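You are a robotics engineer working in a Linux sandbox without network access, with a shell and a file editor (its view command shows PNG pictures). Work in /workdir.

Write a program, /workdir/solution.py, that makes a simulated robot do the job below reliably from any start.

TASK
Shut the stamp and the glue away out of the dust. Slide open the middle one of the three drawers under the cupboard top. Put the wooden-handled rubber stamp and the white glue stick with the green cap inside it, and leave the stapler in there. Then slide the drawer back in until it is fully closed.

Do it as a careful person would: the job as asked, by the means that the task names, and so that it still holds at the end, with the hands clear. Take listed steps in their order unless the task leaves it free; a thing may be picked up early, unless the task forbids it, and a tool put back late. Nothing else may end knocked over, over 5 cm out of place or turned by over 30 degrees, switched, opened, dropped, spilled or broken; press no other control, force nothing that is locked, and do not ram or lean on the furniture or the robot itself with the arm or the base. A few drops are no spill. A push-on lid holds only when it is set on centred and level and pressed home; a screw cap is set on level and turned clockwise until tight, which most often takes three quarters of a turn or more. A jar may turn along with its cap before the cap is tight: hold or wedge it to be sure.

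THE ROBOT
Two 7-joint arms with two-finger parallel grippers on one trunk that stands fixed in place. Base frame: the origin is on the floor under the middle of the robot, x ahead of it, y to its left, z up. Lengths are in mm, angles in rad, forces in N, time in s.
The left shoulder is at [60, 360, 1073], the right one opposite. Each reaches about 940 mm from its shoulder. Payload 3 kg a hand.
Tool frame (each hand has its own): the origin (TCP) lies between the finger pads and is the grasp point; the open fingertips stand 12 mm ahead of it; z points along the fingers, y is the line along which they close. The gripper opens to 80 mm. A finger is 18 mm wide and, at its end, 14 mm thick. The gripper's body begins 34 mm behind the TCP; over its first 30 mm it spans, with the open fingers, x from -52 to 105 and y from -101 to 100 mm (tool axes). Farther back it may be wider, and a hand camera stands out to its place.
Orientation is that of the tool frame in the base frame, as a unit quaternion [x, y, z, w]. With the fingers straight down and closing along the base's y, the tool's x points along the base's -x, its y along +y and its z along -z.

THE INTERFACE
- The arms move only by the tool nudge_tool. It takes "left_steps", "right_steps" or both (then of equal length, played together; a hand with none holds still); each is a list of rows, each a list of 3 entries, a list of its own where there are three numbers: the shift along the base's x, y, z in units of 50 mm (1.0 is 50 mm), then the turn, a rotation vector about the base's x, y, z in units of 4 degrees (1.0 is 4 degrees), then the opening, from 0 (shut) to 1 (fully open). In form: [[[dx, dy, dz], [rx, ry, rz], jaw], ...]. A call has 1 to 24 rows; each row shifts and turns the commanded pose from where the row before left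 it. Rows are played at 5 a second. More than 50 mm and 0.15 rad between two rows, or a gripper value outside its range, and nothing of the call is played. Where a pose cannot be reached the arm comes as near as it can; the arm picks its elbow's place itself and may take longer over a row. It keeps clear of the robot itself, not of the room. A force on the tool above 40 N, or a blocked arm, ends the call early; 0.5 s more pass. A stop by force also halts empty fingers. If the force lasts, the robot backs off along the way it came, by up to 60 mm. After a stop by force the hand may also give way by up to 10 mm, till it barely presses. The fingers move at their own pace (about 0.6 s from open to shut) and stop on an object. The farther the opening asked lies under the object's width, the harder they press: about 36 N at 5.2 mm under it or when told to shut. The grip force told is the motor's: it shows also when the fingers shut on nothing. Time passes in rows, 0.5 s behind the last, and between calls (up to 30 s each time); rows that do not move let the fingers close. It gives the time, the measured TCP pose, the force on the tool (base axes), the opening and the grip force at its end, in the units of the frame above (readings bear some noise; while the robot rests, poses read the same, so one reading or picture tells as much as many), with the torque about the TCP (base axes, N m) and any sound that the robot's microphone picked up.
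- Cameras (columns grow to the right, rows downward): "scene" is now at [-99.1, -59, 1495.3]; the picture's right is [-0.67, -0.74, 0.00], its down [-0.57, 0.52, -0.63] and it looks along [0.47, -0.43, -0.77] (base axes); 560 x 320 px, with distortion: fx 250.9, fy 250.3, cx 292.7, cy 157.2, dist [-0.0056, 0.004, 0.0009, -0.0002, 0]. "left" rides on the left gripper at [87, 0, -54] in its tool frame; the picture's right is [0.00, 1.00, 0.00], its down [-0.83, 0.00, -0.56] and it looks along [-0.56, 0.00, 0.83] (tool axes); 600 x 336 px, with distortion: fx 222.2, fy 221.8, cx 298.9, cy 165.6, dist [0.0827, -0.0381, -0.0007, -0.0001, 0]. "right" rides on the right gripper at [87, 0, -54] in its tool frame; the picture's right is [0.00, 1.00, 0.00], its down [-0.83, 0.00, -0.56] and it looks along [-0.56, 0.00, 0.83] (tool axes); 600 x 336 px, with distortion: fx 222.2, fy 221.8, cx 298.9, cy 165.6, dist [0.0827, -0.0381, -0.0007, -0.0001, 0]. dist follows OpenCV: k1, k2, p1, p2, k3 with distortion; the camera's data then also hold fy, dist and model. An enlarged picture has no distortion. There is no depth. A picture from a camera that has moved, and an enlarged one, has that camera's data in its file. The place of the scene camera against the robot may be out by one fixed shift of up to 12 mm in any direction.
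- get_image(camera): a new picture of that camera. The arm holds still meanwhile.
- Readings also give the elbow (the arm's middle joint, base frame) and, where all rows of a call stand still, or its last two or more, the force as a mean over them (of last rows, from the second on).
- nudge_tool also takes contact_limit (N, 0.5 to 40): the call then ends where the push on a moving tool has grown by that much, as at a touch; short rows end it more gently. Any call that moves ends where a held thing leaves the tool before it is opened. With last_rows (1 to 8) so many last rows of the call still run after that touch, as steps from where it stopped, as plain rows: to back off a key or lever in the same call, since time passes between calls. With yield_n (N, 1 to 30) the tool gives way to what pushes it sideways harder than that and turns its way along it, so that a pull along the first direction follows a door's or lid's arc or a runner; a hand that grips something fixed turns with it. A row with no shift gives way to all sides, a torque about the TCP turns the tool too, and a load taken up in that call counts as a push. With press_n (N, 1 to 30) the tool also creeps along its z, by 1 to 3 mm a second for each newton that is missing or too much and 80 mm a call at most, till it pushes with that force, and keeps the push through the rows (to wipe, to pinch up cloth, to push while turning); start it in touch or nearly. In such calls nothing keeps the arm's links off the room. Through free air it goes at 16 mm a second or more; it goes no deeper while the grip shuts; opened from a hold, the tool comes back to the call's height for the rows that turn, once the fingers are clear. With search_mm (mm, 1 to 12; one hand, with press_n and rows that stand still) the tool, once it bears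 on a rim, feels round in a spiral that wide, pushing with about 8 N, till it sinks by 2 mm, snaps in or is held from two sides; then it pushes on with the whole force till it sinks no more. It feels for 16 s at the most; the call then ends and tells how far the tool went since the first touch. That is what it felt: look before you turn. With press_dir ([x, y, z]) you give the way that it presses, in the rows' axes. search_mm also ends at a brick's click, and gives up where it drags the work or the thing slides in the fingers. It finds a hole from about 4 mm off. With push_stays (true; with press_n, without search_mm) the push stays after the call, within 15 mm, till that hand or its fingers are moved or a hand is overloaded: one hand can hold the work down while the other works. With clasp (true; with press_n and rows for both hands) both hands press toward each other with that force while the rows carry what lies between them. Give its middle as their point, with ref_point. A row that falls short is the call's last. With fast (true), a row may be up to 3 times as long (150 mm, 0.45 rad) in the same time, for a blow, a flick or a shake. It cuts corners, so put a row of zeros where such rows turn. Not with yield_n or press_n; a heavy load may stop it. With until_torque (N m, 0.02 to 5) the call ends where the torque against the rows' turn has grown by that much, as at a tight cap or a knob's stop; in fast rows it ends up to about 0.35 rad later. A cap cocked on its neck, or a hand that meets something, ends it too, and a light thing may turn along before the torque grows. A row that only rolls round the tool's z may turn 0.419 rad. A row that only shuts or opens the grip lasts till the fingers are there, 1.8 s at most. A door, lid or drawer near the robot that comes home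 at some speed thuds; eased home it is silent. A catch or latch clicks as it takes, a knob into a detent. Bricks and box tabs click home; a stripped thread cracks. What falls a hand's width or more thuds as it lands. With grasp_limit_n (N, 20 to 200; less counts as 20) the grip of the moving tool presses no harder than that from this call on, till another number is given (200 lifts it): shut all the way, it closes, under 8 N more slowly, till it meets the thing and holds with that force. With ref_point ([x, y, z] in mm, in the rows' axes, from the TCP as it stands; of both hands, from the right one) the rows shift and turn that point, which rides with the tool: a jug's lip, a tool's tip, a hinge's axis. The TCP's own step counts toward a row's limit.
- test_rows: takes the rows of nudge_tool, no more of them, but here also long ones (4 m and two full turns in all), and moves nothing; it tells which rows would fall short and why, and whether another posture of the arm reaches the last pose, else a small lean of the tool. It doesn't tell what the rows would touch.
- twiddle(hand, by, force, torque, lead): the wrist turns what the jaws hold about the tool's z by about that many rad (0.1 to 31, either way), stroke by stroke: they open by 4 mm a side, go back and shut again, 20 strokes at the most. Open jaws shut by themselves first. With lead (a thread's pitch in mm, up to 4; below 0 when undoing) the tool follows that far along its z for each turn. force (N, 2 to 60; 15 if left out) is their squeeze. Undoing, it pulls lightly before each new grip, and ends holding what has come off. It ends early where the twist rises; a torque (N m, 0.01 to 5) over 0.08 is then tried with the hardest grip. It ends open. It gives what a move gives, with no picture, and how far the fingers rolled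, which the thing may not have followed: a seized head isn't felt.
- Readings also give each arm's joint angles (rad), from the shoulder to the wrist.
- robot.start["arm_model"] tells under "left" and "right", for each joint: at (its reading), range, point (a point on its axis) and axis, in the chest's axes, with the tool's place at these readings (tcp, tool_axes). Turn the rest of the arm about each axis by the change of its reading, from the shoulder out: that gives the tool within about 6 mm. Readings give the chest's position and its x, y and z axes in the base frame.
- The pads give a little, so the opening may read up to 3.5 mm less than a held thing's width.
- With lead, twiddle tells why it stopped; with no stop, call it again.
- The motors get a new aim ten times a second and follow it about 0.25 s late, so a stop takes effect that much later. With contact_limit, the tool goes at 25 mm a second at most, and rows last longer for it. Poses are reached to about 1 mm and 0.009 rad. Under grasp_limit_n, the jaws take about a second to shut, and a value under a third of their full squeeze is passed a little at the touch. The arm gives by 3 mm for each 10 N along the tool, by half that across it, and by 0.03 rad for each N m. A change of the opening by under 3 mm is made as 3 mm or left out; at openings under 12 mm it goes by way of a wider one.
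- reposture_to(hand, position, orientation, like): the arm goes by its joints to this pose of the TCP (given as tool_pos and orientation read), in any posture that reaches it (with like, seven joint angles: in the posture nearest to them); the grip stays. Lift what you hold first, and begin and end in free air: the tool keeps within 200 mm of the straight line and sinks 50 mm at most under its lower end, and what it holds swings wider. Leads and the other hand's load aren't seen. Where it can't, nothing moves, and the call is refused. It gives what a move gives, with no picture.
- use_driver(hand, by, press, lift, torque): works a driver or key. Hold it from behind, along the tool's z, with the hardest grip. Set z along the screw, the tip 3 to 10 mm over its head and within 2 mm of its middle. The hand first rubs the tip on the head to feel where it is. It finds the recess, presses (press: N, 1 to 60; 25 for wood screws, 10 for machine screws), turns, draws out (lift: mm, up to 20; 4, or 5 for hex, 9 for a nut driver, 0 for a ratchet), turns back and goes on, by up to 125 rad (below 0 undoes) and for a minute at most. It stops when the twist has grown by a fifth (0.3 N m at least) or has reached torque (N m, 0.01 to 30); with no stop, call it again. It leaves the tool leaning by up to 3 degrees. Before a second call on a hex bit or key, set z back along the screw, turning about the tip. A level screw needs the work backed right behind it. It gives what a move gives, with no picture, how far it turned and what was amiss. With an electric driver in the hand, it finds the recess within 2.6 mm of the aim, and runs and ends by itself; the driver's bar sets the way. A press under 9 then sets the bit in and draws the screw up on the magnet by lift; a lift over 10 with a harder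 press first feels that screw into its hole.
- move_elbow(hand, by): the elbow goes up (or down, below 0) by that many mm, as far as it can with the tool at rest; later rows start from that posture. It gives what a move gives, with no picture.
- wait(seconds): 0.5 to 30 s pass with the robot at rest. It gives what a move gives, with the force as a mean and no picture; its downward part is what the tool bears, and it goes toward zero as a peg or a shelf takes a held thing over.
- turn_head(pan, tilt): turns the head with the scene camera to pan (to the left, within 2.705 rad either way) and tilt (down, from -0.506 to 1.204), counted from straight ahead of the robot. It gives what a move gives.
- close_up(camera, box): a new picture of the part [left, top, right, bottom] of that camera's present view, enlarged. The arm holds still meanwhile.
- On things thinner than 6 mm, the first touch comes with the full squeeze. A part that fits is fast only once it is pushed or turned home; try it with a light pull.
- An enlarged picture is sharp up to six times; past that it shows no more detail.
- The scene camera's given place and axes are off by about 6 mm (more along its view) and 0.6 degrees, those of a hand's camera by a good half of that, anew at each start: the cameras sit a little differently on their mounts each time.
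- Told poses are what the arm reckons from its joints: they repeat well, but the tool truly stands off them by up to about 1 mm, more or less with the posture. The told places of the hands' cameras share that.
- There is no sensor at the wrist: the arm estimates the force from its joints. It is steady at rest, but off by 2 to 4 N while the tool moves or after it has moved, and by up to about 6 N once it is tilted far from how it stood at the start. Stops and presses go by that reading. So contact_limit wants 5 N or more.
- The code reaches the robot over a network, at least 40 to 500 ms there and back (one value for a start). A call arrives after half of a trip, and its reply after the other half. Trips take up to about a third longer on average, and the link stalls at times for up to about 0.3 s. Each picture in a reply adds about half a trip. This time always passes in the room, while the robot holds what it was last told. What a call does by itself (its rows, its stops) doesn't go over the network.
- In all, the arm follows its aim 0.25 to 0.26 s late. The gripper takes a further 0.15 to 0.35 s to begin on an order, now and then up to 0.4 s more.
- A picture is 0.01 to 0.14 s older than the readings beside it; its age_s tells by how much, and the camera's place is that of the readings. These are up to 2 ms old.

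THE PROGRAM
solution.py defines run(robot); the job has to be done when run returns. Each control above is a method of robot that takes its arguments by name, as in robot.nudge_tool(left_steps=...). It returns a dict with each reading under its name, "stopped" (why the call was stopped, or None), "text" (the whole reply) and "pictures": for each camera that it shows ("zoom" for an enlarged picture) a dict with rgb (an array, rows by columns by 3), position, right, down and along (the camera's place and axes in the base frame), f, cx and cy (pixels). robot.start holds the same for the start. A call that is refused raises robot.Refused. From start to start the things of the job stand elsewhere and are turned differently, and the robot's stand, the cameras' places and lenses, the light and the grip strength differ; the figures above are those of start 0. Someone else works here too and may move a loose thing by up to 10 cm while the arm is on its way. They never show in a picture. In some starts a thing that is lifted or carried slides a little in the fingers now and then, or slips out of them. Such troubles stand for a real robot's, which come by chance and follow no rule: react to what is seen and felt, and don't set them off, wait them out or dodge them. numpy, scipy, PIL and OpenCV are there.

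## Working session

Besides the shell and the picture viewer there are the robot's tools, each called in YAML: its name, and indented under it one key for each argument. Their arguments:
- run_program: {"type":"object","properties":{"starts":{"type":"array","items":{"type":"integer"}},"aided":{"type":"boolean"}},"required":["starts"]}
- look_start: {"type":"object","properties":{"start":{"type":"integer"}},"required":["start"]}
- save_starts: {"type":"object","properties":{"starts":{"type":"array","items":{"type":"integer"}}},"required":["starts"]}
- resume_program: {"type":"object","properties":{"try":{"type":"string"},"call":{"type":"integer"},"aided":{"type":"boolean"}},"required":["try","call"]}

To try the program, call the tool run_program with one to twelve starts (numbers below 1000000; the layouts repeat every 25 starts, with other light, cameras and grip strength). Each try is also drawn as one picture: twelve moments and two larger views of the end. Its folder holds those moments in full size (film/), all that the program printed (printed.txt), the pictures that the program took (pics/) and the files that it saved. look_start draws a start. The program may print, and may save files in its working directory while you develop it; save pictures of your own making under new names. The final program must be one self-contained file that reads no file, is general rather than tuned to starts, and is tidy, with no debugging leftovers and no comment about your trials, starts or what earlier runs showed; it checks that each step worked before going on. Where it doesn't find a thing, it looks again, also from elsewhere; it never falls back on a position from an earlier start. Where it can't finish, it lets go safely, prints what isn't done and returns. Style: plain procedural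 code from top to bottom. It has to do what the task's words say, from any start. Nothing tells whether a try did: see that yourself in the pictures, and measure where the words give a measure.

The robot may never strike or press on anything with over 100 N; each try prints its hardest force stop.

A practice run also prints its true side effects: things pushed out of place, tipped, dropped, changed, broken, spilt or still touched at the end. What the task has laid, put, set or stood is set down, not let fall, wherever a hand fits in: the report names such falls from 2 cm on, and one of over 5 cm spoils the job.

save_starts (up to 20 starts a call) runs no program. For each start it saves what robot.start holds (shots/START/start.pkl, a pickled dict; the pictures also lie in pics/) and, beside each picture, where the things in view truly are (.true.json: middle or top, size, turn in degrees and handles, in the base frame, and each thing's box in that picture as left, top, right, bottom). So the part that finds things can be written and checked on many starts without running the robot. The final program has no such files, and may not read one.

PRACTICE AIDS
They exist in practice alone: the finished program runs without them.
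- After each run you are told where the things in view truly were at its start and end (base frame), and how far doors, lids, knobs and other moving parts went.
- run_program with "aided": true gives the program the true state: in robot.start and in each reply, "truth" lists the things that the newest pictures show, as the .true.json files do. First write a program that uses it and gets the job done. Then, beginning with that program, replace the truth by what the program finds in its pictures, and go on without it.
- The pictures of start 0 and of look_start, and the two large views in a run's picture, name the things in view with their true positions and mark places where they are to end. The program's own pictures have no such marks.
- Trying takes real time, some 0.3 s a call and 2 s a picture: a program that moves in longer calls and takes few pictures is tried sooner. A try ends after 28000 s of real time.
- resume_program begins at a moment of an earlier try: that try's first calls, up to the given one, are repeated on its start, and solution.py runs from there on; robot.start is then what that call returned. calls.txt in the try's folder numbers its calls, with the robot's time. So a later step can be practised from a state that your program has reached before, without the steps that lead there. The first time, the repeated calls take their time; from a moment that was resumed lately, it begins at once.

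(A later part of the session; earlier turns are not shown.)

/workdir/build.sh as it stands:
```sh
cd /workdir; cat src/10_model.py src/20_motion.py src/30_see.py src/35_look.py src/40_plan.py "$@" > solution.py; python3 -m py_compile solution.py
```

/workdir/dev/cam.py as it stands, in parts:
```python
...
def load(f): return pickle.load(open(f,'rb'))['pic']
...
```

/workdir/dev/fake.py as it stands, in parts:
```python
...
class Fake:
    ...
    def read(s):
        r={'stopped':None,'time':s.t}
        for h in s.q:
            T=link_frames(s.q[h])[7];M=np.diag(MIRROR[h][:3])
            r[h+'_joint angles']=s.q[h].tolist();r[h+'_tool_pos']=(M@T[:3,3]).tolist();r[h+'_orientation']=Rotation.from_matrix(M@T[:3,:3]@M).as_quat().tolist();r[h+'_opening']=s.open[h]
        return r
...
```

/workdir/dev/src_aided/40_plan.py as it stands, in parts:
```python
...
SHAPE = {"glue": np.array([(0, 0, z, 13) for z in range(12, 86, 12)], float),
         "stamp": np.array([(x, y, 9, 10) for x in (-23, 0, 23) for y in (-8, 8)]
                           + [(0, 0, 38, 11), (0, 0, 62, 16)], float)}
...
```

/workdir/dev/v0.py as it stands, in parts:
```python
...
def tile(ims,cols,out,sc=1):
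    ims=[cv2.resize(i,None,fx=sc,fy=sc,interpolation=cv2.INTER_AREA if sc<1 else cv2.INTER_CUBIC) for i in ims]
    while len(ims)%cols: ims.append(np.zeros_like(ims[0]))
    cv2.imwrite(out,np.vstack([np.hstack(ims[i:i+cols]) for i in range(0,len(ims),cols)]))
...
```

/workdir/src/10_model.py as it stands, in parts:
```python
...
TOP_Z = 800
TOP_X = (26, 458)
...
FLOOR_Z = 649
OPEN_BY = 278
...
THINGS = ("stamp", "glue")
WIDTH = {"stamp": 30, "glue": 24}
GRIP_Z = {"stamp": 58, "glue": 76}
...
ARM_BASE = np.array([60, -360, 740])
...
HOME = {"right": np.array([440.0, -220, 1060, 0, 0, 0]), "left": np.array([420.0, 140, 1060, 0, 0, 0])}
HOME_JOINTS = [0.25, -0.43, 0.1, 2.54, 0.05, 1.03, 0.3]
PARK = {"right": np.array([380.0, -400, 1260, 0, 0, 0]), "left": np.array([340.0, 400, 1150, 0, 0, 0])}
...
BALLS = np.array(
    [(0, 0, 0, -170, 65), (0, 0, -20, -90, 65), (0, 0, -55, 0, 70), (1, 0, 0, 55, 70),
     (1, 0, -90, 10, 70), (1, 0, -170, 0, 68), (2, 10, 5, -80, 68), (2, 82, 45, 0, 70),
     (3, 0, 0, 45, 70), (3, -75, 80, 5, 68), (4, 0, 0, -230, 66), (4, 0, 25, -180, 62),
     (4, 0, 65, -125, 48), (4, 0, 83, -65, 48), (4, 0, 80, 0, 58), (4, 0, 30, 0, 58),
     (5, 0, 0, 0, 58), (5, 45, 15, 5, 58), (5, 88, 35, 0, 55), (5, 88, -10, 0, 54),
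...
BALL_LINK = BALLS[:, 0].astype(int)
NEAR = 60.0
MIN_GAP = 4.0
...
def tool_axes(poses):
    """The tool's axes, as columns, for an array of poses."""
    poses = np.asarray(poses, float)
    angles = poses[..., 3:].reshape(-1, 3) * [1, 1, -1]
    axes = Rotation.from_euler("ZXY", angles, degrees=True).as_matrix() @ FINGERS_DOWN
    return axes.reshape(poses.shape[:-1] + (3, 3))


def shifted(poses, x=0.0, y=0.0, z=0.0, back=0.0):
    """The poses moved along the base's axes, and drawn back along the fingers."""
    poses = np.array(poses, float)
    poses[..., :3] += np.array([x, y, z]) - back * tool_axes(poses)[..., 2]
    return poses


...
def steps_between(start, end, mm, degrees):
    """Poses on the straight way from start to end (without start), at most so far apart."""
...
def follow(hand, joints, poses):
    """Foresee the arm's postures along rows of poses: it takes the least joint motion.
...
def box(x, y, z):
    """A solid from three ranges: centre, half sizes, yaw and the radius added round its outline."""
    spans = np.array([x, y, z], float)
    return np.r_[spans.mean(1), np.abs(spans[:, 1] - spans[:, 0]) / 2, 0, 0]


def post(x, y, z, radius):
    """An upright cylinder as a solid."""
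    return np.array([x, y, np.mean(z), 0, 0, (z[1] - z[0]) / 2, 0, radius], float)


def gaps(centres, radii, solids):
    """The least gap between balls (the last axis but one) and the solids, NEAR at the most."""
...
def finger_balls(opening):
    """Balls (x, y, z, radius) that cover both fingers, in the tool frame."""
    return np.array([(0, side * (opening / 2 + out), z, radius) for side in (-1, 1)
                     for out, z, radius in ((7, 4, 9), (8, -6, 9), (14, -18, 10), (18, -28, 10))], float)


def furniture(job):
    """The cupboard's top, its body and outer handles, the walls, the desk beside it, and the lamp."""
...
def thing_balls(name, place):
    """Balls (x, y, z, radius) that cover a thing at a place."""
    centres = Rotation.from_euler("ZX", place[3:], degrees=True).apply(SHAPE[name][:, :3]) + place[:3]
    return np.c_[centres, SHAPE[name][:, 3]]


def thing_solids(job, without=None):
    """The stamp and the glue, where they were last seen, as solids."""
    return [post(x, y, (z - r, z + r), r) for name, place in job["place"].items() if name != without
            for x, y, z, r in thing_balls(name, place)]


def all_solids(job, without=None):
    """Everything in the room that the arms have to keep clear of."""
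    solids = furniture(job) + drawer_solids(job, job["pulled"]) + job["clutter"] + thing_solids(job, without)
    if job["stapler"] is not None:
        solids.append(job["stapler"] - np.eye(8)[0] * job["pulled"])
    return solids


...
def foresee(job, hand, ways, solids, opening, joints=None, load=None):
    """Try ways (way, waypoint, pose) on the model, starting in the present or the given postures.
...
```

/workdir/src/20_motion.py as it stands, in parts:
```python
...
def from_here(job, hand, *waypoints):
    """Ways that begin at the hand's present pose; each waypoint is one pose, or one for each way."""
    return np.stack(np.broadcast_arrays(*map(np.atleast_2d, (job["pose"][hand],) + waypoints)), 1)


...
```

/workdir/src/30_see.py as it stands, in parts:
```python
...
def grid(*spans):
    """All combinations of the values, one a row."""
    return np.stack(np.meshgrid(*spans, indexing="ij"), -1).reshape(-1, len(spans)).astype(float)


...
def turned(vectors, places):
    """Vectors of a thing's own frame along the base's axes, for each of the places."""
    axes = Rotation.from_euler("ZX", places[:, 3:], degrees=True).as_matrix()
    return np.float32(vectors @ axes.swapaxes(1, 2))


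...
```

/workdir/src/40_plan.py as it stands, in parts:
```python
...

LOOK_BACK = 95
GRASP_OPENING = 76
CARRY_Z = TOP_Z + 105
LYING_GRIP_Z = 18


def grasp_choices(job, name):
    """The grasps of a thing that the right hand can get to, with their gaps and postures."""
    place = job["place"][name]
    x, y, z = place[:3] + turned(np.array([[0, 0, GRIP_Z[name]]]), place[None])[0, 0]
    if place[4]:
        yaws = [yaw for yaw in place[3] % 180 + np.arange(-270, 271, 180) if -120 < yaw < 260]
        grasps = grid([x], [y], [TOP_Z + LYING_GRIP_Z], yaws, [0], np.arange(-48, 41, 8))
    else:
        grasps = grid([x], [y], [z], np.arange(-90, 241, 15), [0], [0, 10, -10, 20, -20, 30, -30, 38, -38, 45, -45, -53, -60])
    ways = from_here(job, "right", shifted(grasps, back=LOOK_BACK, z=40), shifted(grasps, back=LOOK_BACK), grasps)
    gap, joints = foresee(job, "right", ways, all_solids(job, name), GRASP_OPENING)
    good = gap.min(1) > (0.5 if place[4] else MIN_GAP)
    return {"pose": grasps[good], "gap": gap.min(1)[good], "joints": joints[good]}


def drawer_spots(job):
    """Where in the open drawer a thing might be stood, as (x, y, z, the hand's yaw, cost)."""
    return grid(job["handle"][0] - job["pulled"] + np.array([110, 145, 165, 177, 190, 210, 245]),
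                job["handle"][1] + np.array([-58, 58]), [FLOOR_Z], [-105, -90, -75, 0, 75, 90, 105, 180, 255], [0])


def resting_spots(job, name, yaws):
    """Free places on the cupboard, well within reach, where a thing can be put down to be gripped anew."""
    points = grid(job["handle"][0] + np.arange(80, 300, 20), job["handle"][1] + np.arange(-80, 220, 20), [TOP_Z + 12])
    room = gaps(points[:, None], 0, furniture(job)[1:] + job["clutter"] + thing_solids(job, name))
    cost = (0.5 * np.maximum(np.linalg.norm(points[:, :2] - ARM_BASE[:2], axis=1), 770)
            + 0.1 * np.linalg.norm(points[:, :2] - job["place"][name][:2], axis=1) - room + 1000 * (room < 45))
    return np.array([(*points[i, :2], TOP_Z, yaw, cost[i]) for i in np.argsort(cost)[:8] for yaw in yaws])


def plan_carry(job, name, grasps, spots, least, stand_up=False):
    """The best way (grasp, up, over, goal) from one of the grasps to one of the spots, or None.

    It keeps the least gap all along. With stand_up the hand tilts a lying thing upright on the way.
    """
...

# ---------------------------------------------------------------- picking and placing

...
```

View /tmp/m.png

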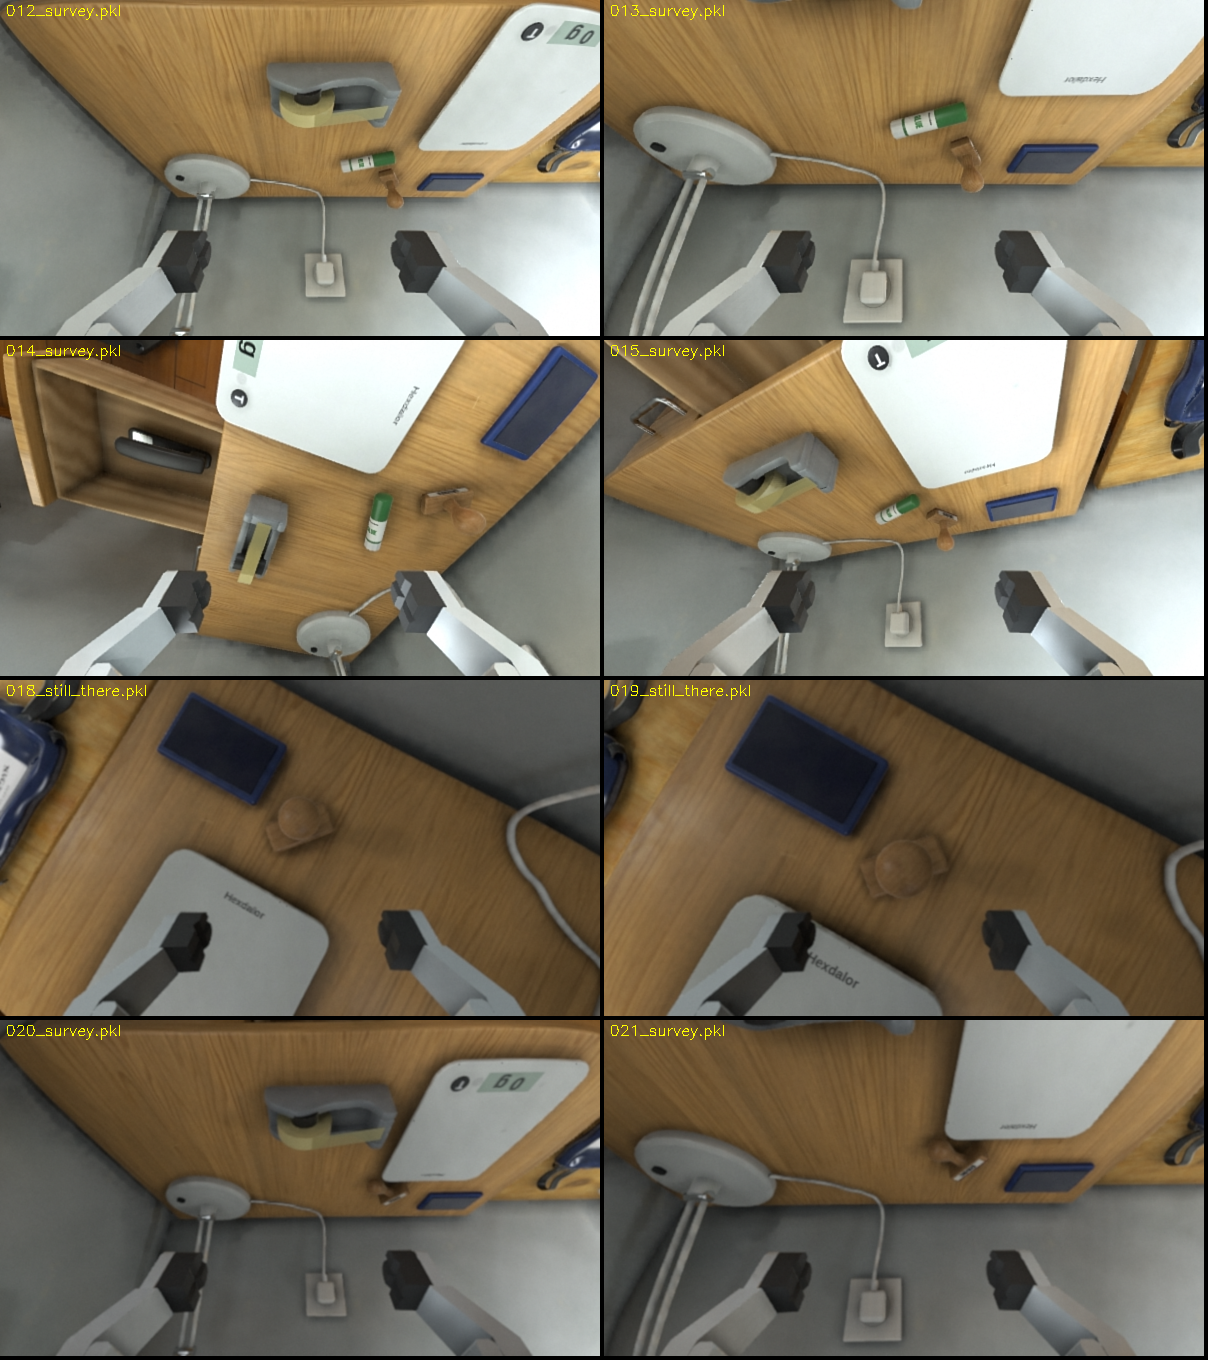

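```bash
cd /workdir; cat > dev/pl.py <<'EOF'
"""Planner-only harness."""
import sys,os,time,json,glob,pickle
for f in ('10_model','20_motion','30_see','35_look','40_plan'): exec(open(f'/workdir/src/{f}.py').read())
np.set_printoptions(precision=1,suppress=True,linewidth=220)
def truth_of(s):
    T={}
    for f in glob.glob(f'/workdir/shots/{s}/pics/*.true.json'):
        for t in json.load(open(f))['things']:
            if 'centre' in t: T[t['name']]=t
    return T
def mk(n):
    T=truth_of(n);h=np.array(T['middle cupboard drawer']['handles'][0][:2],float);c=T.get('parcel scale',{'centre':np.r_[h+[170,230]]})['centre']
    q=follow('right',np.array([HOME_JOINTS]),[HOME['right'][None]]*2)[0][0,-1]
    ql=follow('left',np.array([HOME_JOINTS]),steps_between(HOME['left'][None],PARK['left'][None],20,7))[0][0,-1]
    return {'handle':h,'pulled':OPEN_BY,'stapler':box((h[0]+110,h[0]+260),(h[1]-19,h[1]+19),(649,708)),'rests':dict.fromkeys(THINGS,0),
      'state':{'right_joint angles':q,'left_joint angles':ql},'pose':{'right':HOME['right'],'left':PARK['left']},
      'clutter':[box((h[0]+79,h[0]+150),(h[1]-103,h[1]+53),(800,874)),box((c[0]-114,c[0]+114),(c[1]-89,c[1]+89),(800,822)),box((h[0]+330,h[0]+412),(h[1]+215,h[1]+332),(800,822))],
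      'place':{k:np.r_[T[m]['centre'][:2],800,T[m]['yaw'],0] for k,m in (('stamp','rubber stamp'),('glue','glue stick'))}}
def topple(job,k,rng):
    h=job['handle'];o=job['place'][k]
    for _ in range(500):
        a=rng.uniform(0,360);r=rng.uniform(0,90);b=np.radians(rng.uniform(0,360));p=np.r_[0,0,800+WIDTH[k]/2,a,90]
        p[:2]=o[:2]+r*np.array([np.cos(b),np.sin(b)])-thing_balls(k,p)[:,:2].mean(0)
        b=thing_balls(k,p)
        if gaps(b[None,:,:3],b[:,3],job['clutter']+furniture(job)[4:]+thing_solids(job,k))[0]>-3 and 40<b[:,0].min()-h[0] and b[:,0].max()-h[0]<450: return p
EOF
cat > dev/p1.py <<'EOF'
exec(open('/workdir/dev/pl.py').read())
for n in range(20):
    job=mk(n);h=job['handle'];print(n,h,'scale',job['clutter'][1][:2]-h,{k:v[:2]-h for k,v in job['place'].items()},[int(np.linalg.norm(v[:2]-ARM_BASE[:2])) for v in job['place'].values()])
EOF
python3 dev/p1.py
```

```text
0 [ 529. -295.] scale [161. 176.] {'stamp': array([352.,  45.]), 'glue': array([242., -60.])} [828, 711]
1 [ 529. -295.] scale [161. 270.] {'stamp': array([198., -91.]), 'glue': array([319.,  -6.])} [667, 790]
2 [ 579. -245.] scale [128. 225.] {'stamp': array([351., 137.]), 'glue': array([302.,   8.])} [905, 830]
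3 [ 629. -295.] scale [161. 158.] {'stamp': array([282., -48.]), 'glue': array([207., -25.])} [851, 777]
4 [ 529. -195.] scale [161. 304.] {'stamp': array([174., 149.]), 'glue': array([246., 172.])} [715, 790]
5 [ 529. -195.] scale [202. 225.] {'stamp': array([220., -75.]), 'glue': array([ 325., -100.])} [694, 796]
6 [ 529. -145.] scale [161. 297.] {'stamp': array([202., -47.]), 'glue': array([101., 181.])} [691, 694]
7 [ 579. -145.] scale [127. 225.] {'stamp': array([244.,  17.]), 'glue': array([315.,  37.])} [797, 871]
8 [ 529. -145.] scale [200. 225.] {'stamp': array([208.,  52.]), 'glue': array([309.,   1.])} [727, 807]
9 [ 529. -195.] scale [161. 302.] {'stamp': array([ 56., 168.]), 'glue': array([296., 111.])} [621, 813]
10 [ 579. -245.] scale [161. 186.] {'stamp': array([282., -26.]), 'glue': array([346.,  30.])} [805, 877]
11 [ 529. -195.] scale [207. 225.] {'stamp': array([277.,  28.]), 'glue': array([248., -87.])} [770, 721]
12 [ 529. -295.] scale [109. 225.] {'stamp': array([407.,  44.]), 'glue': array([190.,  33.])} [882, 666]
13 [ 529. -245.] scale [161. 288.] {'stamp': array([224.,  73.]), 'glue': array([149., 102.])} [718, 654]
14 [ 529. -295.] scale [132. 225.] {'stamp': array([283., -16.]), 'glue': array([ 335., -122.])} [753, 806]
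15 [ 679. -245.] scale [161. 288.] {'stamp': array([223., -11.]), 'glue': array([89., 92.])} [848, 737]
16 [ 629. -195.] scale [161. 288.] {'stamp': array([205., 122.]), 'glue': array([ 76., 107.])} [825, 700]
17 [ 579. -245.] scale [161. 178.] {'stamp': array([339., 170.]), 'glue': array([ 193., -125.])} [904, 712]
18 [ 579. -195.] scale [202. 225.] {'stamp': array([286.,  86.]), 'glue': array([192., -33.])} [843, 723]
19 [ 529. -145.] scale [196. 225.] {'stamp': array([268., -16.]), 'glue': array([216.,  44.])} [763, 732]
```

```bash
cd /workdir; cp -r src dev/src_016; cat > dev/p2.py <<'EOF'
exec(open('/workdir/dev/pl.py').read())
def fam(job,name,opening,alongs,skews,rolls,tilts):
    place=job['place'][name]
    yaws=[y for y in place[3]%180+np.arange(-270,271,180) if -150<y<290]
    s,yaw,skew,roll,tilt=grid(alongs,yaws,skews,rolls,tilts).T
    p=place[:3]+s[:,None]*turned(np.array([[0,0,1]]),place[None])[0,0]
    g=np.c_[p[:,:2],818+0.4*np.abs(roll),yaw+skew,roll,tilt]
    solids=all_solids(job)
    hand=np.vstack([BALLS[BALL_LINK==7,1:],finger_balls(opening)])
    ok=gaps(g[:,None,:3]+hand[:,:3]@tool_axes(g).swapaxes(1,2),hand[:,3],solids)>0.5
    if not ok.any(): return 0,0
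    g=g[ok]
    gap,j=foresee(job,'right',from_here(job,'right',shifted(g,back=95,z=40),shifted(g,back=95),shifted(g,back=40)),solids,76)
    gap2,j=foresee(job,'right',np.stack([shifted(g,back=40),g],1),solids,opening,j)
    return ok.sum(),((gap.min(1)>2)&(gap2.min(1)>0.5)).sum()
rng=np.random.default_rng(int(sys.argv[1]));T=np.arange(-48,41,8);res=[]
for n in range(20):
  for k in THINGS:
    job=mk(n);job['place'].pop('glue' if k=='stamp' else 'stamp');job['place'][k]=p=topple(job,k,rng);t=time.time()
    A={'glue':[10,32,54,76,88],'stamp':[34,62]}[k];w=WIDTH[k]
    r=[fam(job,k,76,[GRIP_Z[k]],[0],[0],T)[1],fam(job,k,w+22,[GRIP_Z[k]],[0],[0],T)[1],fam(job,k,w+22,A,[0],[0],T)[1]]
    if not any(r): r+=[fam(job,k,w+34,A,[-20,20],[0],T)[1],fam(job,k,76,A,[-40,40],[0],T)[1],fam(job,k,w+22,A,[0],[-8,8],T)[1]]
    c=thing_balls(k,p)[:,:2].mean(0)
    if not r[0]: print(n,k,(c-job['handle']).round(),int(p[3]),int(np.linalg.norm(c-ARM_BASE[:2])),r,f'{time.time()-t:.0f}s')
EOF
OMP_NUM_THREADS=1 python3 dev/p2.py 0 > /tmp/a & OMP_NUM_THREADS=1 python3 dev/p2.py 1 >/tmp/b; wait; cat /tmp/a; echo; cat /tmp/b
```

```text
2 stamp [276. 117.] 63 828 [np.int64(0), np.int64(0), np.int64(1)] 0s
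2 glue [339.  15.] 107 868 [np.int64(0), np.int64(0), np.int64(11)] 0s
3 glue [242. -26.] 221 811 [np.int64(0), np.int64(0), np.int64(7)] 0s
4 stamp [197. 175.] 247 748 [0, 0, 0, 0, 0, 0] 0s
4 glue [319. 140.] 174 845 [np.int64(0), np.int64(0), np.int64(6)] 0s
6 glue [121. 188.] 286 714 [0, 0, 0, 0, 0, 0] 0s
7 glue [302.  13.] 208 852 [np.int64(0), np.int64(0), np.int64(0), np.int64(2), np.int64(15), np.int64(0)] 1s
8 glue [223.   1.] 158 725 [np.int64(0), np.int64(0), np.int64(2)] 0s
10 glue [433.  38.] 333 963 [0, 0, 0, 0, 0, 0] 0s
12 glue [226.  16.] 194 699 [0, 0, 0, np.int64(16), np.int64(45), 0] 1s
14 stamp [352.  15.] 23 825 [0, 0, np.int64(0), np.int64(3), np.int64(1), np.int64(2)] 0s
14 glue [ 373. -130.] 123 844 [np.int64(0), np.int64(0), np.int64(0), np.int64(0), np.int64(2), np.int64(1)] 1s
15 stamp [224.  12.] 202 852 [0, 0, 0, np.int64(0), np.int64(0), 0] 0s
15 glue [103. 106.] 319 755 [0, 0, np.int64(2)] 0s
16 glue [155. 129.] 146 781 [np.int64(0), np.int64(0), np.int64(1)] 0s
18 glue [200. -42.] 339 729 [0, 0, 0, np.int64(0), np.int64(3), 0] 0s
19 glue [230. -43.] 175 720 [0, 0, 0, np.int64(0), np.int64(19), 0] 1s

0 stamp [405. 112.] 184 891 [0, 0, 0, 0, np.int64(0), 0] 0s
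0 glue [217. -47.] 341 686 [0, 0, 0, np.int64(2), np.int64(9), 0] 0s
1 stamp [ 163. -102.] 297 633 [0, 0, 0, 0, 0, 0] 0s
2 stamp [341. 144.] 163 898 [np.int64(0), np.int64(0), np.int64(0), np.int64(0), np.int64(0), np.int64(0)] 1s
3 stamp [325. -53.] 100 894 [np.int64(0), np.int64(0), np.int64(0), np.int64(0), np.int64(0), np.int64(0)] 0s
6 stamp [203. -93.] 183 682 [0, 0, 0, 0, 0, 0] 0s
7 glue [320.  31.] 68 873 [np.int64(0), np.int64(0), np.int64(6)] 0s
9 stamp [ 76. 114.] 77 611 [0, 0, np.int64(2)] 0s
10 stamp [250. -46.] 322 771 [np.int64(0), np.int64(0), np.int64(3)] 0s
10 glue [399.   0.] 8 925 [0, 0, 0, np.int64(0), np.int64(0), 0] 0s
13 stamp [211.  83.] 248 708 [0, np.int64(0), np.int64(4)] 0s
15 stamp [244. -64.] 312 864 [np.int64(0), np.int64(0), np.int64(0), np.int64(0), np.int64(0), np.int64(0)] 0s
15 glue [105. 138.] 123 767 [0, np.int64(6), np.int64(14)] 0s
17 stamp [314. 157.] 113 876 [0, np.int64(0), np.int64(0), np.int64(0), np.int64(0), np.int64(0)] 0s
17 glue [ 211. -192.] 349 733 [0, np.int64(1), np.int64(7)] 0s
```

```bash
cd /workdir; cat > dev/p3.py <<'EOF'
exec(open('/workdir/dev/pl.py').read())
# where can a lying thing be gripped with a strong tilt?
for n in map(int,sys.argv[1:]):
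    job=mk(n);job['place']={};h=job['handle'];solids=all_solids(job)
    for tilt in (-48,-40,-32,32):
        g=grid(h[0]+np.arange(60,340,30),h[1]+np.arange(-300,240,30),[818],np.arange(-90,241,30),[0],[tilt])
        hand=np.vstack([BALLS[BALL_LINK==7,1:],finger_balls(76)])
        ok=gaps(g[:,None,:3]+hand[:,:3]@tool_axes(g).swapaxes(1,2),hand[:,3],solids)>2;g=g[ok]
        if not len(g): print(n,tilt,'none');continue
        gap,j=foresee(job,'right',from_here(job,'right',shifted(g,back=95,z=40),shifted(g,back=95),g),solids,76)
        g=g[gap.min(1)>2]
        print(n,h,tilt,{int(y):int((g[:,3]==y).sum()) for y in np.arange(-90,241,30)})
EOF
OMP_NUM_THREADS=1 python3 dev/p3.py 0 3 15 > /tmp/a & OMP_NUM_THREADS=1 python3 dev/p3.py 7 16 19 >/tmp/b; wait; cat /tmp/a; echo; cat /tmp/b
```

```text
0 [ 529. -295.] -48 {-90: 0, -60: 0, -30: 0, 0: 0, 30: 0, 60: 14, 90: 21, 120: 21, 150: 3, 180: 1, 210: 0, 240: 0}
0 [ 529. -295.] -40 {-90: 2, -60: 0, -30: 0, 0: 0, 30: 0, 60: 9, 90: 26, 120: 32, 150: 12, 180: 1, 210: 0, 240: 0}
0 [ 529. -295.] -32 {-90: 4, -60: 2, -30: 0, 0: 0, 30: 0, 60: 8, 90: 30, 120: 45, 150: 37, 180: 17, 210: 6, 240: 0}
0 [ 529. -295.] 32 {-90: 4, -60: 13, -30: 8, 0: 7, 30: 9, 60: 9, 90: 4, 120: 2, 150: 0, 180: 0, 210: 0, 240: 0}
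3 [ 629. -295.] -48 {-90: 0, -60: 0, -30: 0, 0: 0, 30: 0, 60: 6, 90: 9, 120: 16, 150: 14, 180: 1, 210: 0, 240: 0}
3 [ 629. -295.] -40 {-90: 0, -60: 0, -30: 0, 0: 0, 30: 0, 60: 6, 90: 17, 120: 15, 150: 17, 180: 17, 210: 0, 240: 0}
3 [ 629. -295.] -32 {-90: 0, -60: 0, -30: 0, 0: 0, 30: 0, 60: 4, 90: 15, 120: 23, 150: 19, 180: 21, 210: 0, 240: 0}
3 [ 629. -295.] 32 {-90: 4, -60: 15, -30: 11, 0: 13, 30: 8, 60: 3, 90: 0, 120: 0, 150: 0, 180: 0, 210: 0, 240: 0}
15 [ 679. -245.] -48 {-90: 0, -60: 0, -30: 0, 0: 0, 30: 0, 60: 1, 90: 9, 120: 24, 150: 23, 180: 10, 210: 0, 240: 0}
15 [ 679. -245.] -40 {-90: 5, -60: 0, -30: 0, 0: 0, 30: 0, 60: 1, 90: 14, 120: 26, 150: 24, 180: 27, 210: 2, 240: 0}
15 [ 679. -245.] -32 {-90: 5, -60: 1, -30: 0, 0: 0, 30: 0, 60: 2, 90: 13, 120: 29, 150: 19, 180: 22, 210: 1, 240: 0}
15 [ 679. -245.] 32 {-90: 0, -60: 10, -30: 16, 0: 17, 30: 9, 60: 4, 90: 0, 120: 0, 150: 0, 180: 0, 210: 0, 240: 0}

7 [ 579. -145.] -48 {-90: 0, -60: 0, -30: 0, 0: 0, 30: 0, 60: 0, 90: 5, 120: 16, 150: 12, 180: 6, 210: 0, 240: 0}
7 [ 579. -145.] -40 {-90: 0, -60: 0, -30: 0, 0: 0, 30: 0, 60: 0, 90: 7, 120: 18, 150: 17, 180: 9, 210: 0, 240: 0}
7 [ 579. -145.] -32 {-90: 1, -60: 0, -30: 0, 0: 0, 30: 0, 60: 0, 90: 14, 120: 29, 150: 30, 180: 21, 210: 10, 240: 0}
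7 [ 579. -145.] 32 {-90: 0, -60: 9, -30: 11, 0: 12, 30: 9, 60: 6, 90: 1, 120: 0, 150: 0, 180: 0, 210: 0, 240: 0}
16 [ 629. -195.] -48 {-90: 1, -60: 0, -30: 0, 0: 0, 30: 0, 60: 2, 90: 12, 120: 25, 150: 20, 180: 8, 210: 0, 240: 0}
16 [ 629. -195.] -40 {-90: 7, -60: 0, -30: 0, 0: 0, 30: 0, 60: 0, 90: 15, 120: 30, 150: 23, 180: 22, 210: 0, 240: 1}
16 [ 629. -195.] -32 {-90: 7, -60: 2, -30: 0, 0: 0, 30: 0, 60: 1, 90: 17, 120: 34, 150: 25, 180: 31, 210: 6, 240: 0}
16 [ 629. -195.] 32 {-90: 2, -60: 10, -30: 17, 0: 19, 30: 9, 60: 3, 90: 2, 120: 0, 150: 0, 180: 0, 210: 0, 240: 0}
19 [ 529. -145.] -48 {-90: 1, -60: 0, -30: 0, 0: 0, 30: 0, 60: 0, 90: 5, 120: 19, 150: 11, 180: 11, 210: 0, 240: 0}
19 [ 529. -145.] -40 {-90: 3, -60: 0, -30: 0, 0: 0, 30: 0, 60: 0, 90: 7, 120: 29, 150: 18, 180: 12, 210: 0, 240: 0}
19 [ 529. -145.] -32 {-90: 6, -60: 0, -30: 0, 0: 0, 30: 0, 60: 2, 90: 17, 120: 37, 150: 30, 180: 23, 210: 8, 240: 0}
19 [ 529. -145.] 32 {-90: 0, -60: 17, -30: 10, 0: 9, 30: 7, 60: 9, 90: 6, 120: 0, 150: 0, 180: 0, 210: 0, 240: 0}
```

```bash
cd /workdir; python3 - <<'EOF'
s=open('src/40_plan.py').read()
a=s.index("LOOK_BACK = 95");b=s.index("# ---------------------------------------------------------------- picking and placing")
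new='''LOOK_BACK = 95
LAST_LOOK = 40
WIDE = 76
CARRY_Z = TOP_Z + 105
LYING_GRIP_Z = 18
STANDING_TILTS = [0, 10, -10, 20, -20, 30, -30, 38, -38, 45, -45, -53, -60]

# Where a lying thing can be gripped, in its own frame: across, along, and the hand's yaw against it.
LYING_GRIPS = {"glue": [(0, along, 90) for along in (76, 54, 32, 10, 88)],
               "stamp": [(0, 58, 90), (-21, 9, 0), (21, 9, 0)]}


def grip_point(name, place):
    """The point of a thing that the fingers take as a rule."""
    return place[:3] + turned(np.array([[0, 0, GRIP_Z[name]]]), place[None])[0, 0]


def standing_grasps(name, place):
    """Grasps of a standing thing, as (pose, skew, cost)."""
    return grid(*grip_point(name, place)[:, None], np.arange(-90, 241, 15), [0], STANDING_TILTS, [0], [0])


def lying_grasps(name, place, square):
    """Grasps of a lying thing, as (pose, skew, cost). The shutting fingers turn the thing by the skew.

    Square grasps take it by its grip point with the fingers closing straight across it.
    """
    grips, skews, rolls = LYING_GRIPS[name], np.arange(-45, 46, 15), [0, -8, 8]
    if square:
        grips, skews, rolls = grips[:1], [0], [0]
    which, half, skew, roll, tilt = grid(range(len(grips)), range(-3, 3), skews, rolls, np.arange(-48, 41, 8)).T
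    across, along, yaw = np.array(grips, float)[which.astype(int)].T
    points = place[:3] + turned(np.c_[across, 0 * along, along], place[None])[0]
    knob = (which == 0) & (name == "stamp")
    cost = np.abs(skew) * np.where(knob, 0.15, 0.5) + 3 * np.abs(roll) + 2 * np.minimum(which, 1) + 0.1 * np.abs(tilt)
    height = place[2] - WIDTH[name] / 2 + LYING_GRIP_Z + 0.5 * np.abs(roll)
    grasps = np.c_[points[:, :2], height, place[3] % 180 + yaw + 180 * half + skew, roll, tilt, skew * ~knob, cost]
    return grasps[(grasps[:, 3] > -120) & (grasps[:, 3] < 260)]


def hand_gaps(poses, opening, solids):
    """The least gap between the hand alone and the solids, at each of the poses."""
    balls = np.vstack([BALLS[BALL_LINK == 7, 1:], finger_balls(opening)])
    return gaps(poses[:, None, :3] + balls[:, :3] @ tool_axes(poses).swapaxes(1, 2), balls[:, 3], solids)


def approach(job, poses, opening, solids):
    """Foresee the right hand closing in on each of the poses: the least gaps, and the postures at the end."""
    near = shifted(poses, back=LAST_LOOK)
    ways = from_here(job, "right", shifted(poses, back=LOOK_BACK, z=40), shifted(poses, back=LOOK_BACK), near)
    outer, joints = foresee(job, "right", ways, solids, WIDE)
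    inner, joints = foresee(job, "right", np.stack([near, poses], 1), solids, opening, joints)
    return np.minimum(outer.min(1), inner.min(1)), joints


def reachable(job, name, grasps, opening):
    """The best of the grasps that the right hand can get to, as (pose, skew, cost, posture)."""
    least = 0.5 if job["place"][name][4] else MIN_GAP
    own = [post(x, y, (z - r, z + r), r) for x, y, z, r in thing_balls(name, job["place"][name])]
    solids, good = all_solids(job, name), np.zeros((0, 15))
    grasps = grasps[hand_gaps(grasps[:, :6], opening, own) > 5]
    if len(grasps):
        grasps = grasps[hand_gaps(grasps[:, :6], opening, solids) > least]
    grasps = grasps[np.argsort(grasps[:, 7])]
    for first in range(0, len(grasps), 300):
        part = grasps[first:first + 300]
        gap, joints = approach(job, part[:, :6], opening, solids)
        good = np.vstack([good, np.c_[part[:, :7], part[:, 7] - 0.5 * np.minimum(gap, 25), joints][gap > least]])
        if len(good) > 30:
            break
    return good


def drawer_spots(job):
    """Where in the open drawer a thing might be stood, as (x, y, z, the hand's yaw, cost)."""
    return grid(job["handle"][0] - job["pulled"] + np.array([110, 145, 165, 177, 190, 210, 245]),
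                job["handle"][1] + np.array([-58, 58]), [FLOOR_Z], [-105, -90, -75, 0, 75, 90, 105, 180, 255], [0])


def free_points(job, name):
    """Points on the cupboard, and a cost for each: low where there is room and the right arm reaches with ease."""
    points = grid(job["handle"][0] + np.arange(80, 300, 20), job["handle"][1] + np.arange(-140, 220, 20), [TOP_Z])
    room = gaps(points[:, None] + [0, 0, 12], 0, furniture(job)[1:] + job["clutter"] + thing_solids(job, name))
    cost = (0.5 * np.maximum(np.linalg.norm(points[:, :2] - ARM_BASE[:2], axis=1), 770)
            + 0.1 * np.linalg.norm(points[:, :2] - job["place"][name][:2], axis=1) - room)
    return points[room > 35], cost[room > 35] + 100 * (room[room > 35] < 45)


def resting_spots(job, name):
    """Where on the cupboard a thing can be stood to be gripped anew, as (x, y, z, the hand's yaw, cost)."""
    points, cost = free_points(job, name)
    spots = [(*points[i], yaw, cost[i]) for i in np.argsort(cost)[:10] for yaw in range(-90, 241, 30)]
    return np.array(spots).reshape(-1, 5)


def laying_spots(job, name):
    """Where a lying thing's grip point can be put, as (x, y, z, the thing's yaw, cost).

    The cheap spots are those at which the hand can then grip it leaning, so as to stand it up.
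    """
    points, cost = free_points(job, name)
    solids = all_solids(job, name)
    which, yaw = grid(range(len(points)), range(0, 360, 15)).T
    spots = np.c_[points[which.astype(int)], yaw, cost[which.astype(int)]]
    places = np.c_[spots[:, :2], spots[:, 2] + WIDTH[name] / 2, yaw, np.full(len(spots), 90)]
    balls = places[:, None, :3] + turned(SHAPE[name][:, :3] - [0, 0, GRIP_Z[name]], places)
    roomy = gaps(balls, SHAPE[name][:, 3], solids[1:]) > 18
    spots = spots[roomy & (balls[..., 0].min(1) > job["handle"][0] + TOP_X[0] + 40)]
    leaning = np.c_[spots[:, :2], spots[:, 2] + LYING_GRIP_Z, (spots[:, 3] - 90) % 360, np.tile([0, -44], (len(spots), 1))]
    hopeful = np.flatnonzero((np.abs(leaning[:, 3] - 135) < 50) & (hand_gaps(leaning, WIDE, solids[1:]) > 10))
    if len(hopeful):
        gap, _ = approach(job, leaning[hopeful], WIDE, solids[1:])
        spots[hopeful, 4] -= np.where(gap > 8, 200 + np.minimum(gap, 25), 0)
    ranked = spots[np.argsort(spots[:, 4])]
    return np.vstack([ranked[ranked[:, 3] == yaw][:5] for yaw in range(0, 360, 15)])


def goal_poses(name, place, grasps, spots, upright):
    """For pairs of a grasp and a spot, the hand's pose that stands the thing there, or lays it there."""
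    if upright:
        goals = np.c_[spots[:, :2], spots[:, 2] + GRIP_Z[name], spots[:, 3], grasps[:, 4:6]]
        goals[:, 5] += place[4] * np.sin(np.radians(place[3] - grasps[:, 3]))
        return goals
    turn = spots[:, 3] - place[3]
    offsets = np.c_[grasps[:, :2] - grip_point(name, place)[:2], grasps[:, 2] - place[2] + WIDTH[name] / 2]
    points = spots[:, :3] + Rotation.from_euler("Z", turn[:, None], degrees=True).apply(offsets)
    return np.c_[points, (grasps[:, 3] - grasps[:, 6] + turn + 110) % 360 - 110, grasps[:, 4:6]]


def plan_carry(job, name, grasps, spots, least, upright=True):
    """The best way (grasp, up, over, goal) from one of the grasps to one of the spots that keeps the least gap."""
    if not len(grasps) or not len(spots):
        return None
    place, solids, opening = job["place"][name], all_solids(job, name), WIDTH[name] + 18
    grasps, spots = np.repeat(grasps, len(spots), 0), np.tile(spots, (len(grasps), 1))
    goals = goal_poses(name, place, grasps, spots, upright)
    balls, aligned = thing_balls(name, place), grasps[:, :6] - np.outer(grasps[:, 6], np.eye(6)[3])
    load = np.concatenate([(balls[:, :3] - aligned[:, None, :3]) @ tool_axes(aligned),
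                           np.broadcast_to(balls[:, 3:], (len(grasps), len(balls), 1))], 2)
    landed = goals[:, None, :3] + load[..., :3] @ tool_axes(goals).swapaxes(1, 2)
    fit = np.minimum(hand_gaps(goals, opening, solids), gaps(landed + [0, 0, 18], balls[:, 3], solids))
    cost = spots[:, 4] + grasps[:, 7] + 0.35 * np.abs(goals[:, 5]) + 0.02 * np.abs(goals[:, 3] - grasps[:, 3])
    order = np.argsort(cost - 1.5 * np.minimum(fit, 16))
    order = order[fit[order] > least]
    for first in range(0, min(len(order), 1200), 150):
        pick = order[first:first + 150]
        start, goal = grasps[pick, :6], goals[pick]
        height = np.full(len(pick), CARRY_Z + GRIP_Z[name])
        up, over = np.c_[start[:, :2], height, start[:, 3:]], np.c_[goal[:, :2], height, goal[:, 3:]]
        rising, joints = foresee(job, "right", np.stack([start, up], 1), solids, opening, grasps[pick, 8:])
        gap, _ = foresee(job, "right", np.stack([up, over, shifted(goal, z=18)], 1), solids, opening, joints, load[pick])
        gap = np.where(rising.min(1) > 0.5, np.minimum(gap.min(1), fit[pick]), -NEAR)
        if gap.max() > least:
            best = np.where(gap > least, cost[pick] - 1.5 * np.minimum(gap, 16), np.inf).argmin()
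            return np.array([start[best], up[best], over[best], goal[best]])
    return None


def plan_move(job, name):
    """A way, with the fingers' opening for it, that takes a thing into the drawer or else a step toward that.

    A thing that stands too far off is first stood nearer. One that lies is first stood up, and
    where the hand has no room for that, first laid down where it has.
    """
    place, resting, narrow = job["place"][name], resting_spots(job, name), WIDTH[name] + 22
    if place[4]:
        stages = [(lying_grasps(name, place, True), (WIDE, narrow), [(resting, MIN_GAP)]),
                  (lying_grasps(name, place, False), (narrow + 14, WIDE, narrow), [(laying_spots(job, name), 0.5, False)])]
    else:
        goals = [(drawer_spots(job), 7), (resting, MIN_GAP), (drawer_spots(job), 3)]
        if job["rests"][name] > 1:
            goals.insert(1, goals.pop())
        stages = [(standing_grasps(name, place), (WIDE, narrow), goals)]
    for grasps, openings, goals in stages:
        for opening in openings:
            good = reachable(job, name, grasps, opening)
            for goal in goals:
                way = plan_carry(job, name, good, *goal)
                if way is not None:
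                    return way, opening
    return None


'''
open('src/40_plan.py','w').write(s[:a]+new+s[b:])
EOF
cat > dev/p4.py <<'EOF'
exec(open('/workdir/dev/pl.py').read())
_pc=plan_carry
def chain(job,k):
    out=[]
    for step in range(6):
        r=plan_move(job,k)
        if r is None: return out+['FAIL']
        w,o=r;p=job['place'][k];g=w[0].copy();skew=0
        if p[4] and (k=='glue' or np.linalg.norm(grip_point(k,p)[:2]-g[:2])>5):
            skew=(g[3]-p[3]-(90 if k=='glue' else 0)+90)%180-90
        g[3]-=skew
        R=tool_axes(w[-1])@tool_axes(g).T;M=R@Rotation.from_euler('ZX',p[3:],degrees=True).as_matrix();foot=w[-1,:3]+R@(p[:3]-g[:3]);lean=np.degrees(np.arccos(np.clip(M[2,2],-1,1)))
        z=800 if foot[2]>780 else 649;job['rests'][k]+=1
        job['place'][k]=np.r_[foot[:2]+rng.normal(0,2,2),z+(lean>45)*WIDTH[k]/2,np.degrees(np.arctan2(M[1,0],M[0,0]))%360+rng.normal(0,3),90*(lean>45)]
        out.append(f"{'in' if z<700 else 'lay' if lean>45 else 'stand'}(o{o},s{skew:.0f},y{w[0,3]:.0f},r{w[0,4]:.0f},t{w[0,5]:.0f})" if z>700 else 'in')
        if z<700: return out
    return out+['LOOP']
rng=np.random.default_rng(int(sys.argv[1]));tot=[]
for n in map(int,sys.argv[2:]) if sys.argv[2:] else range(20):
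  for k in THINGS:
    rng=np.random.default_rng([int(sys.argv[1]),n,len(k)])
    job=mk(n);job['place'].pop('glue' if k=='stamp' else 'stamp');job['place'][k]=p=topple(job,k,rng);t=time.time()
    c=thing_balls(k,p)[:,:2].mean(0);o=chain(job,k);tot.append(len(o) if o[-1]=='in' else 0)
    if len(o)>3 or o[-1]!='in' or sys.argv[2:]: print(n,k,(c-job['handle']).round(),int(p[3]),int(np.linalg.norm(c-ARM_BASE[:2])),*o,f'{time.time()-t:.0f}s',flush=True)
print(np.bincount(tot))
EOF
export OMP_NUM_THREADS=1; time (timeout 560 python3 dev/p4.py 0 > /tmp/a 2>&1 & timeout 560 python3 dev/p4.py 1 >/tmp/b 2>&1; wait); cat /tmp/a; echo; cat /tmp/b
```

```text
0 stamp [351.  27.] 345 825 FAIL 2s
0 glue [262. -95.] 357 731 FAIL 2s
1 stamp [188. -91.] 137 657 FAIL 1s
1 glue [287.  12.] 80 759 FAIL 2s
2 stamp [329. 144.] 188 886 FAIL 3s
2 glue [359.  27.] 279 889 FAIL 2s
3 stamp [270. -33.] 129 839 FAIL 4s
3 glue [238.  26.] 155 812 FAIL 2s
4 stamp [223. 156.] 18 763 FAIL 2s
4 glue [217.  91.] 276 732 FAIL 2s
5 stamp [ 256. -129.] 67 726 FAIL 2s
5 glue [ 312. -102.] 267 783 FAIL 2s
6 stamp [263.  -6.] 257 761 FAIL 2s
6 glue [ 92. 129.] 310 657 FAIL 2s
7 stamp [273. -34.] 269 812 FAIL 2s
7 glue [385.  68.] 135 947 FAIL 2s
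8 stamp [215.  50.] 257 733 FAIL 1s
8 glue [323. -27.] 273 814 FAIL 2s
9 stamp [103. 150.] 296 653 FAIL 2s
9 glue [237.  94.] 87 751 FAIL 2s
10 stamp [287. -38.] 359 809 FAIL 2s
10 glue [376.  16.] 336 904 FAIL 2s
11 stamp [278.  15.] 358 768 FAIL 2s
11 glue [218. -62.] 358 694 FAIL 1s
12 stamp [371. 113.] 246 858 FAIL 2s
12 glue [203.  18.] 186 677 FAIL 1s
13 stamp [231.  55.] 87 720 FAIL 2s
13 glue [149. 111.] 231 658 FAIL 1s
14 stamp [242.  21.] 315 715 FAIL 1s
14 glue [ 366. -127.] 55 837 FAIL 2s
15 stamp [232. -13.] 113 856 FAIL 2s
15 glue [108.  91.] 89 755 FAIL 1s
16 stamp [198. 107.] 134 813 FAIL 2s
16 glue [ 98. 120.] 292 725 FAIL 2s
17 stamp [307. 145.] 88 865 FAIL 2s
17 glue [ 166. -128.] 178 685 FAIL 3s
18 stamp [259.  12.] 81 798 FAIL 2s
18 glue [207. -82.] 121 730 FAIL 2s
19 stamp [261.  23.] 272 767 FAIL 2s
19 glue [197.  31.] 213 709 FAIL 1s
[40]

0 stamp [361.  34.] 2 835 FAIL 1s
0 glue [238. -29.] 20 707 FAIL 2s
1 stamp [ 209. -108.] 218 679 FAIL 1s
1 glue [356. -39.] 86 825 FAIL 2s
2 stamp [379. 158.] 192 938 FAIL 2s
2 glue [332.  83.] 15 874 FAIL 8s
3 stamp [287. -47.] 239 856 FAIL 2s
3 glue [212.   9.] 76 784 FAIL 2s
4 stamp [166. 123.] 42 697 FAIL 2s
4 glue [158. 159.] 313 705 FAIL 3s
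5 stamp [ 204. -148.] 30 673 FAIL 2s
5 glue [ 290. -104.] 140 761 FAIL 4s
6 stamp [200. -19.] 224 696 FAIL 1s
6 glue [100. 180.] 260 692 FAIL 0s
7 stamp [243.  17.] 208 796 FAIL 1s
7 glue [272.  90.] 277 848 FAIL 2s
8 stamp [216.  31.] 134 727 FAIL 2s
8 glue [327.  14.] 212 827 FAIL 2s
9 stamp [ 92. 156.] 285 646 FAIL 2s
9 glue [296. 173.] 321 836 FAIL 2s
10 stamp [283.  18.] 24 812 FAIL 2s
10 glue [330. -29.] 205 853 FAIL 4s
11 stamp [329.  48.] 272 826 FAIL 2s
11 glue [ 273. -124.] 239 743 FAIL 2s
12 stamp [399. 119.] 287 887 FAIL 2s
12 glue [198. -46.] 150 667 FAIL 1s
13 stamp [242.  64.] 166 733 FAIL 2s
13 glue [211.  42.] 82 697 FAIL 2s
14 stamp [333.  29.] 45 807 FAIL 2s
14 glue [312. -51.] 168 781 FAIL 2s
15 stamp [216. -48.] 80 837 FAIL 1s
15 glue [54. 87.] 171 702 FAIL 2s
16 stamp [128. 134.] 293 758 FAIL 1s
16 glue [ 93. 100.] 323 712 FAIL 2s
17 stamp [336. 173.] 254 902 FAIL 2s
17 glue [ 193. -146.] 156 712 FAIL 4s
18 stamp [244.  92.] 256 804 FAIL 1s
18 glue [175. -86.] 22 698 FAIL 1s
19 stamp [315.  16.] 185 817 FAIL 2s
19 glue [280.  88.] 232 808 FAIL 1s
[40]
real	1m23.051s
user	2m35.972s
sys	0m5.544s
```

```bash
cd /workdir; cat > /tmp/d.py <<'EOF'
exec(open('/workdir/dev/pl.py').read())
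job=mk(1);k='glue';job['place'].pop('stamp');job['place'][k]=p=topple(job,k,np.random.default_rng([0,1,4]))
g=lying_grasps(k,p,True);print(len(g),g[:3]);good=reachable(job,k,g,76);print(good[:5],len(good));print(resting_spots(job,k)[:3],laying_spots(job,k)[:3])
print(plan_move(job,k))
EOF
python3 /tmp/d.py
```

```text
24 [[ 843.6 -287.1  818.    -9.1    0.   -48.     0.     4.8]
 [ 843.6 -287.1  818.    -9.1    0.   -40.     0.     4. ]
 [ 843.6 -287.1  818.    -9.1    0.   -32.     0.     3.2]]
[[ 843.6 -287.1  818.    -9.1    0.     0.     0.    -2.5    0.1    1.1   -0.     0.9    0.     1.1    0.2]
 [ 843.6 -287.1  818.   170.9    0.     0.     0.    -2.5    0.     1.1    0.1    0.9   -0.1    1.1   -2.9]
 [ 843.6 -287.1  818.    -9.1    0.     8.     0.    -1.7    0.1    1.    -0.     1.2   -0.     0.8    0.3]
 [ 843.6 -287.1  818.   170.9    0.    -8.     0.    -1.7    0.     1.     0.1    1.2   -0.2    0.8   -2.8]
 [ 843.6 -287.1  818.    -9.1    0.    16.     0.    -1.     0.1    1.    -0.     1.3   -0.1    0.6    0.3]] 8
[] []
None
```

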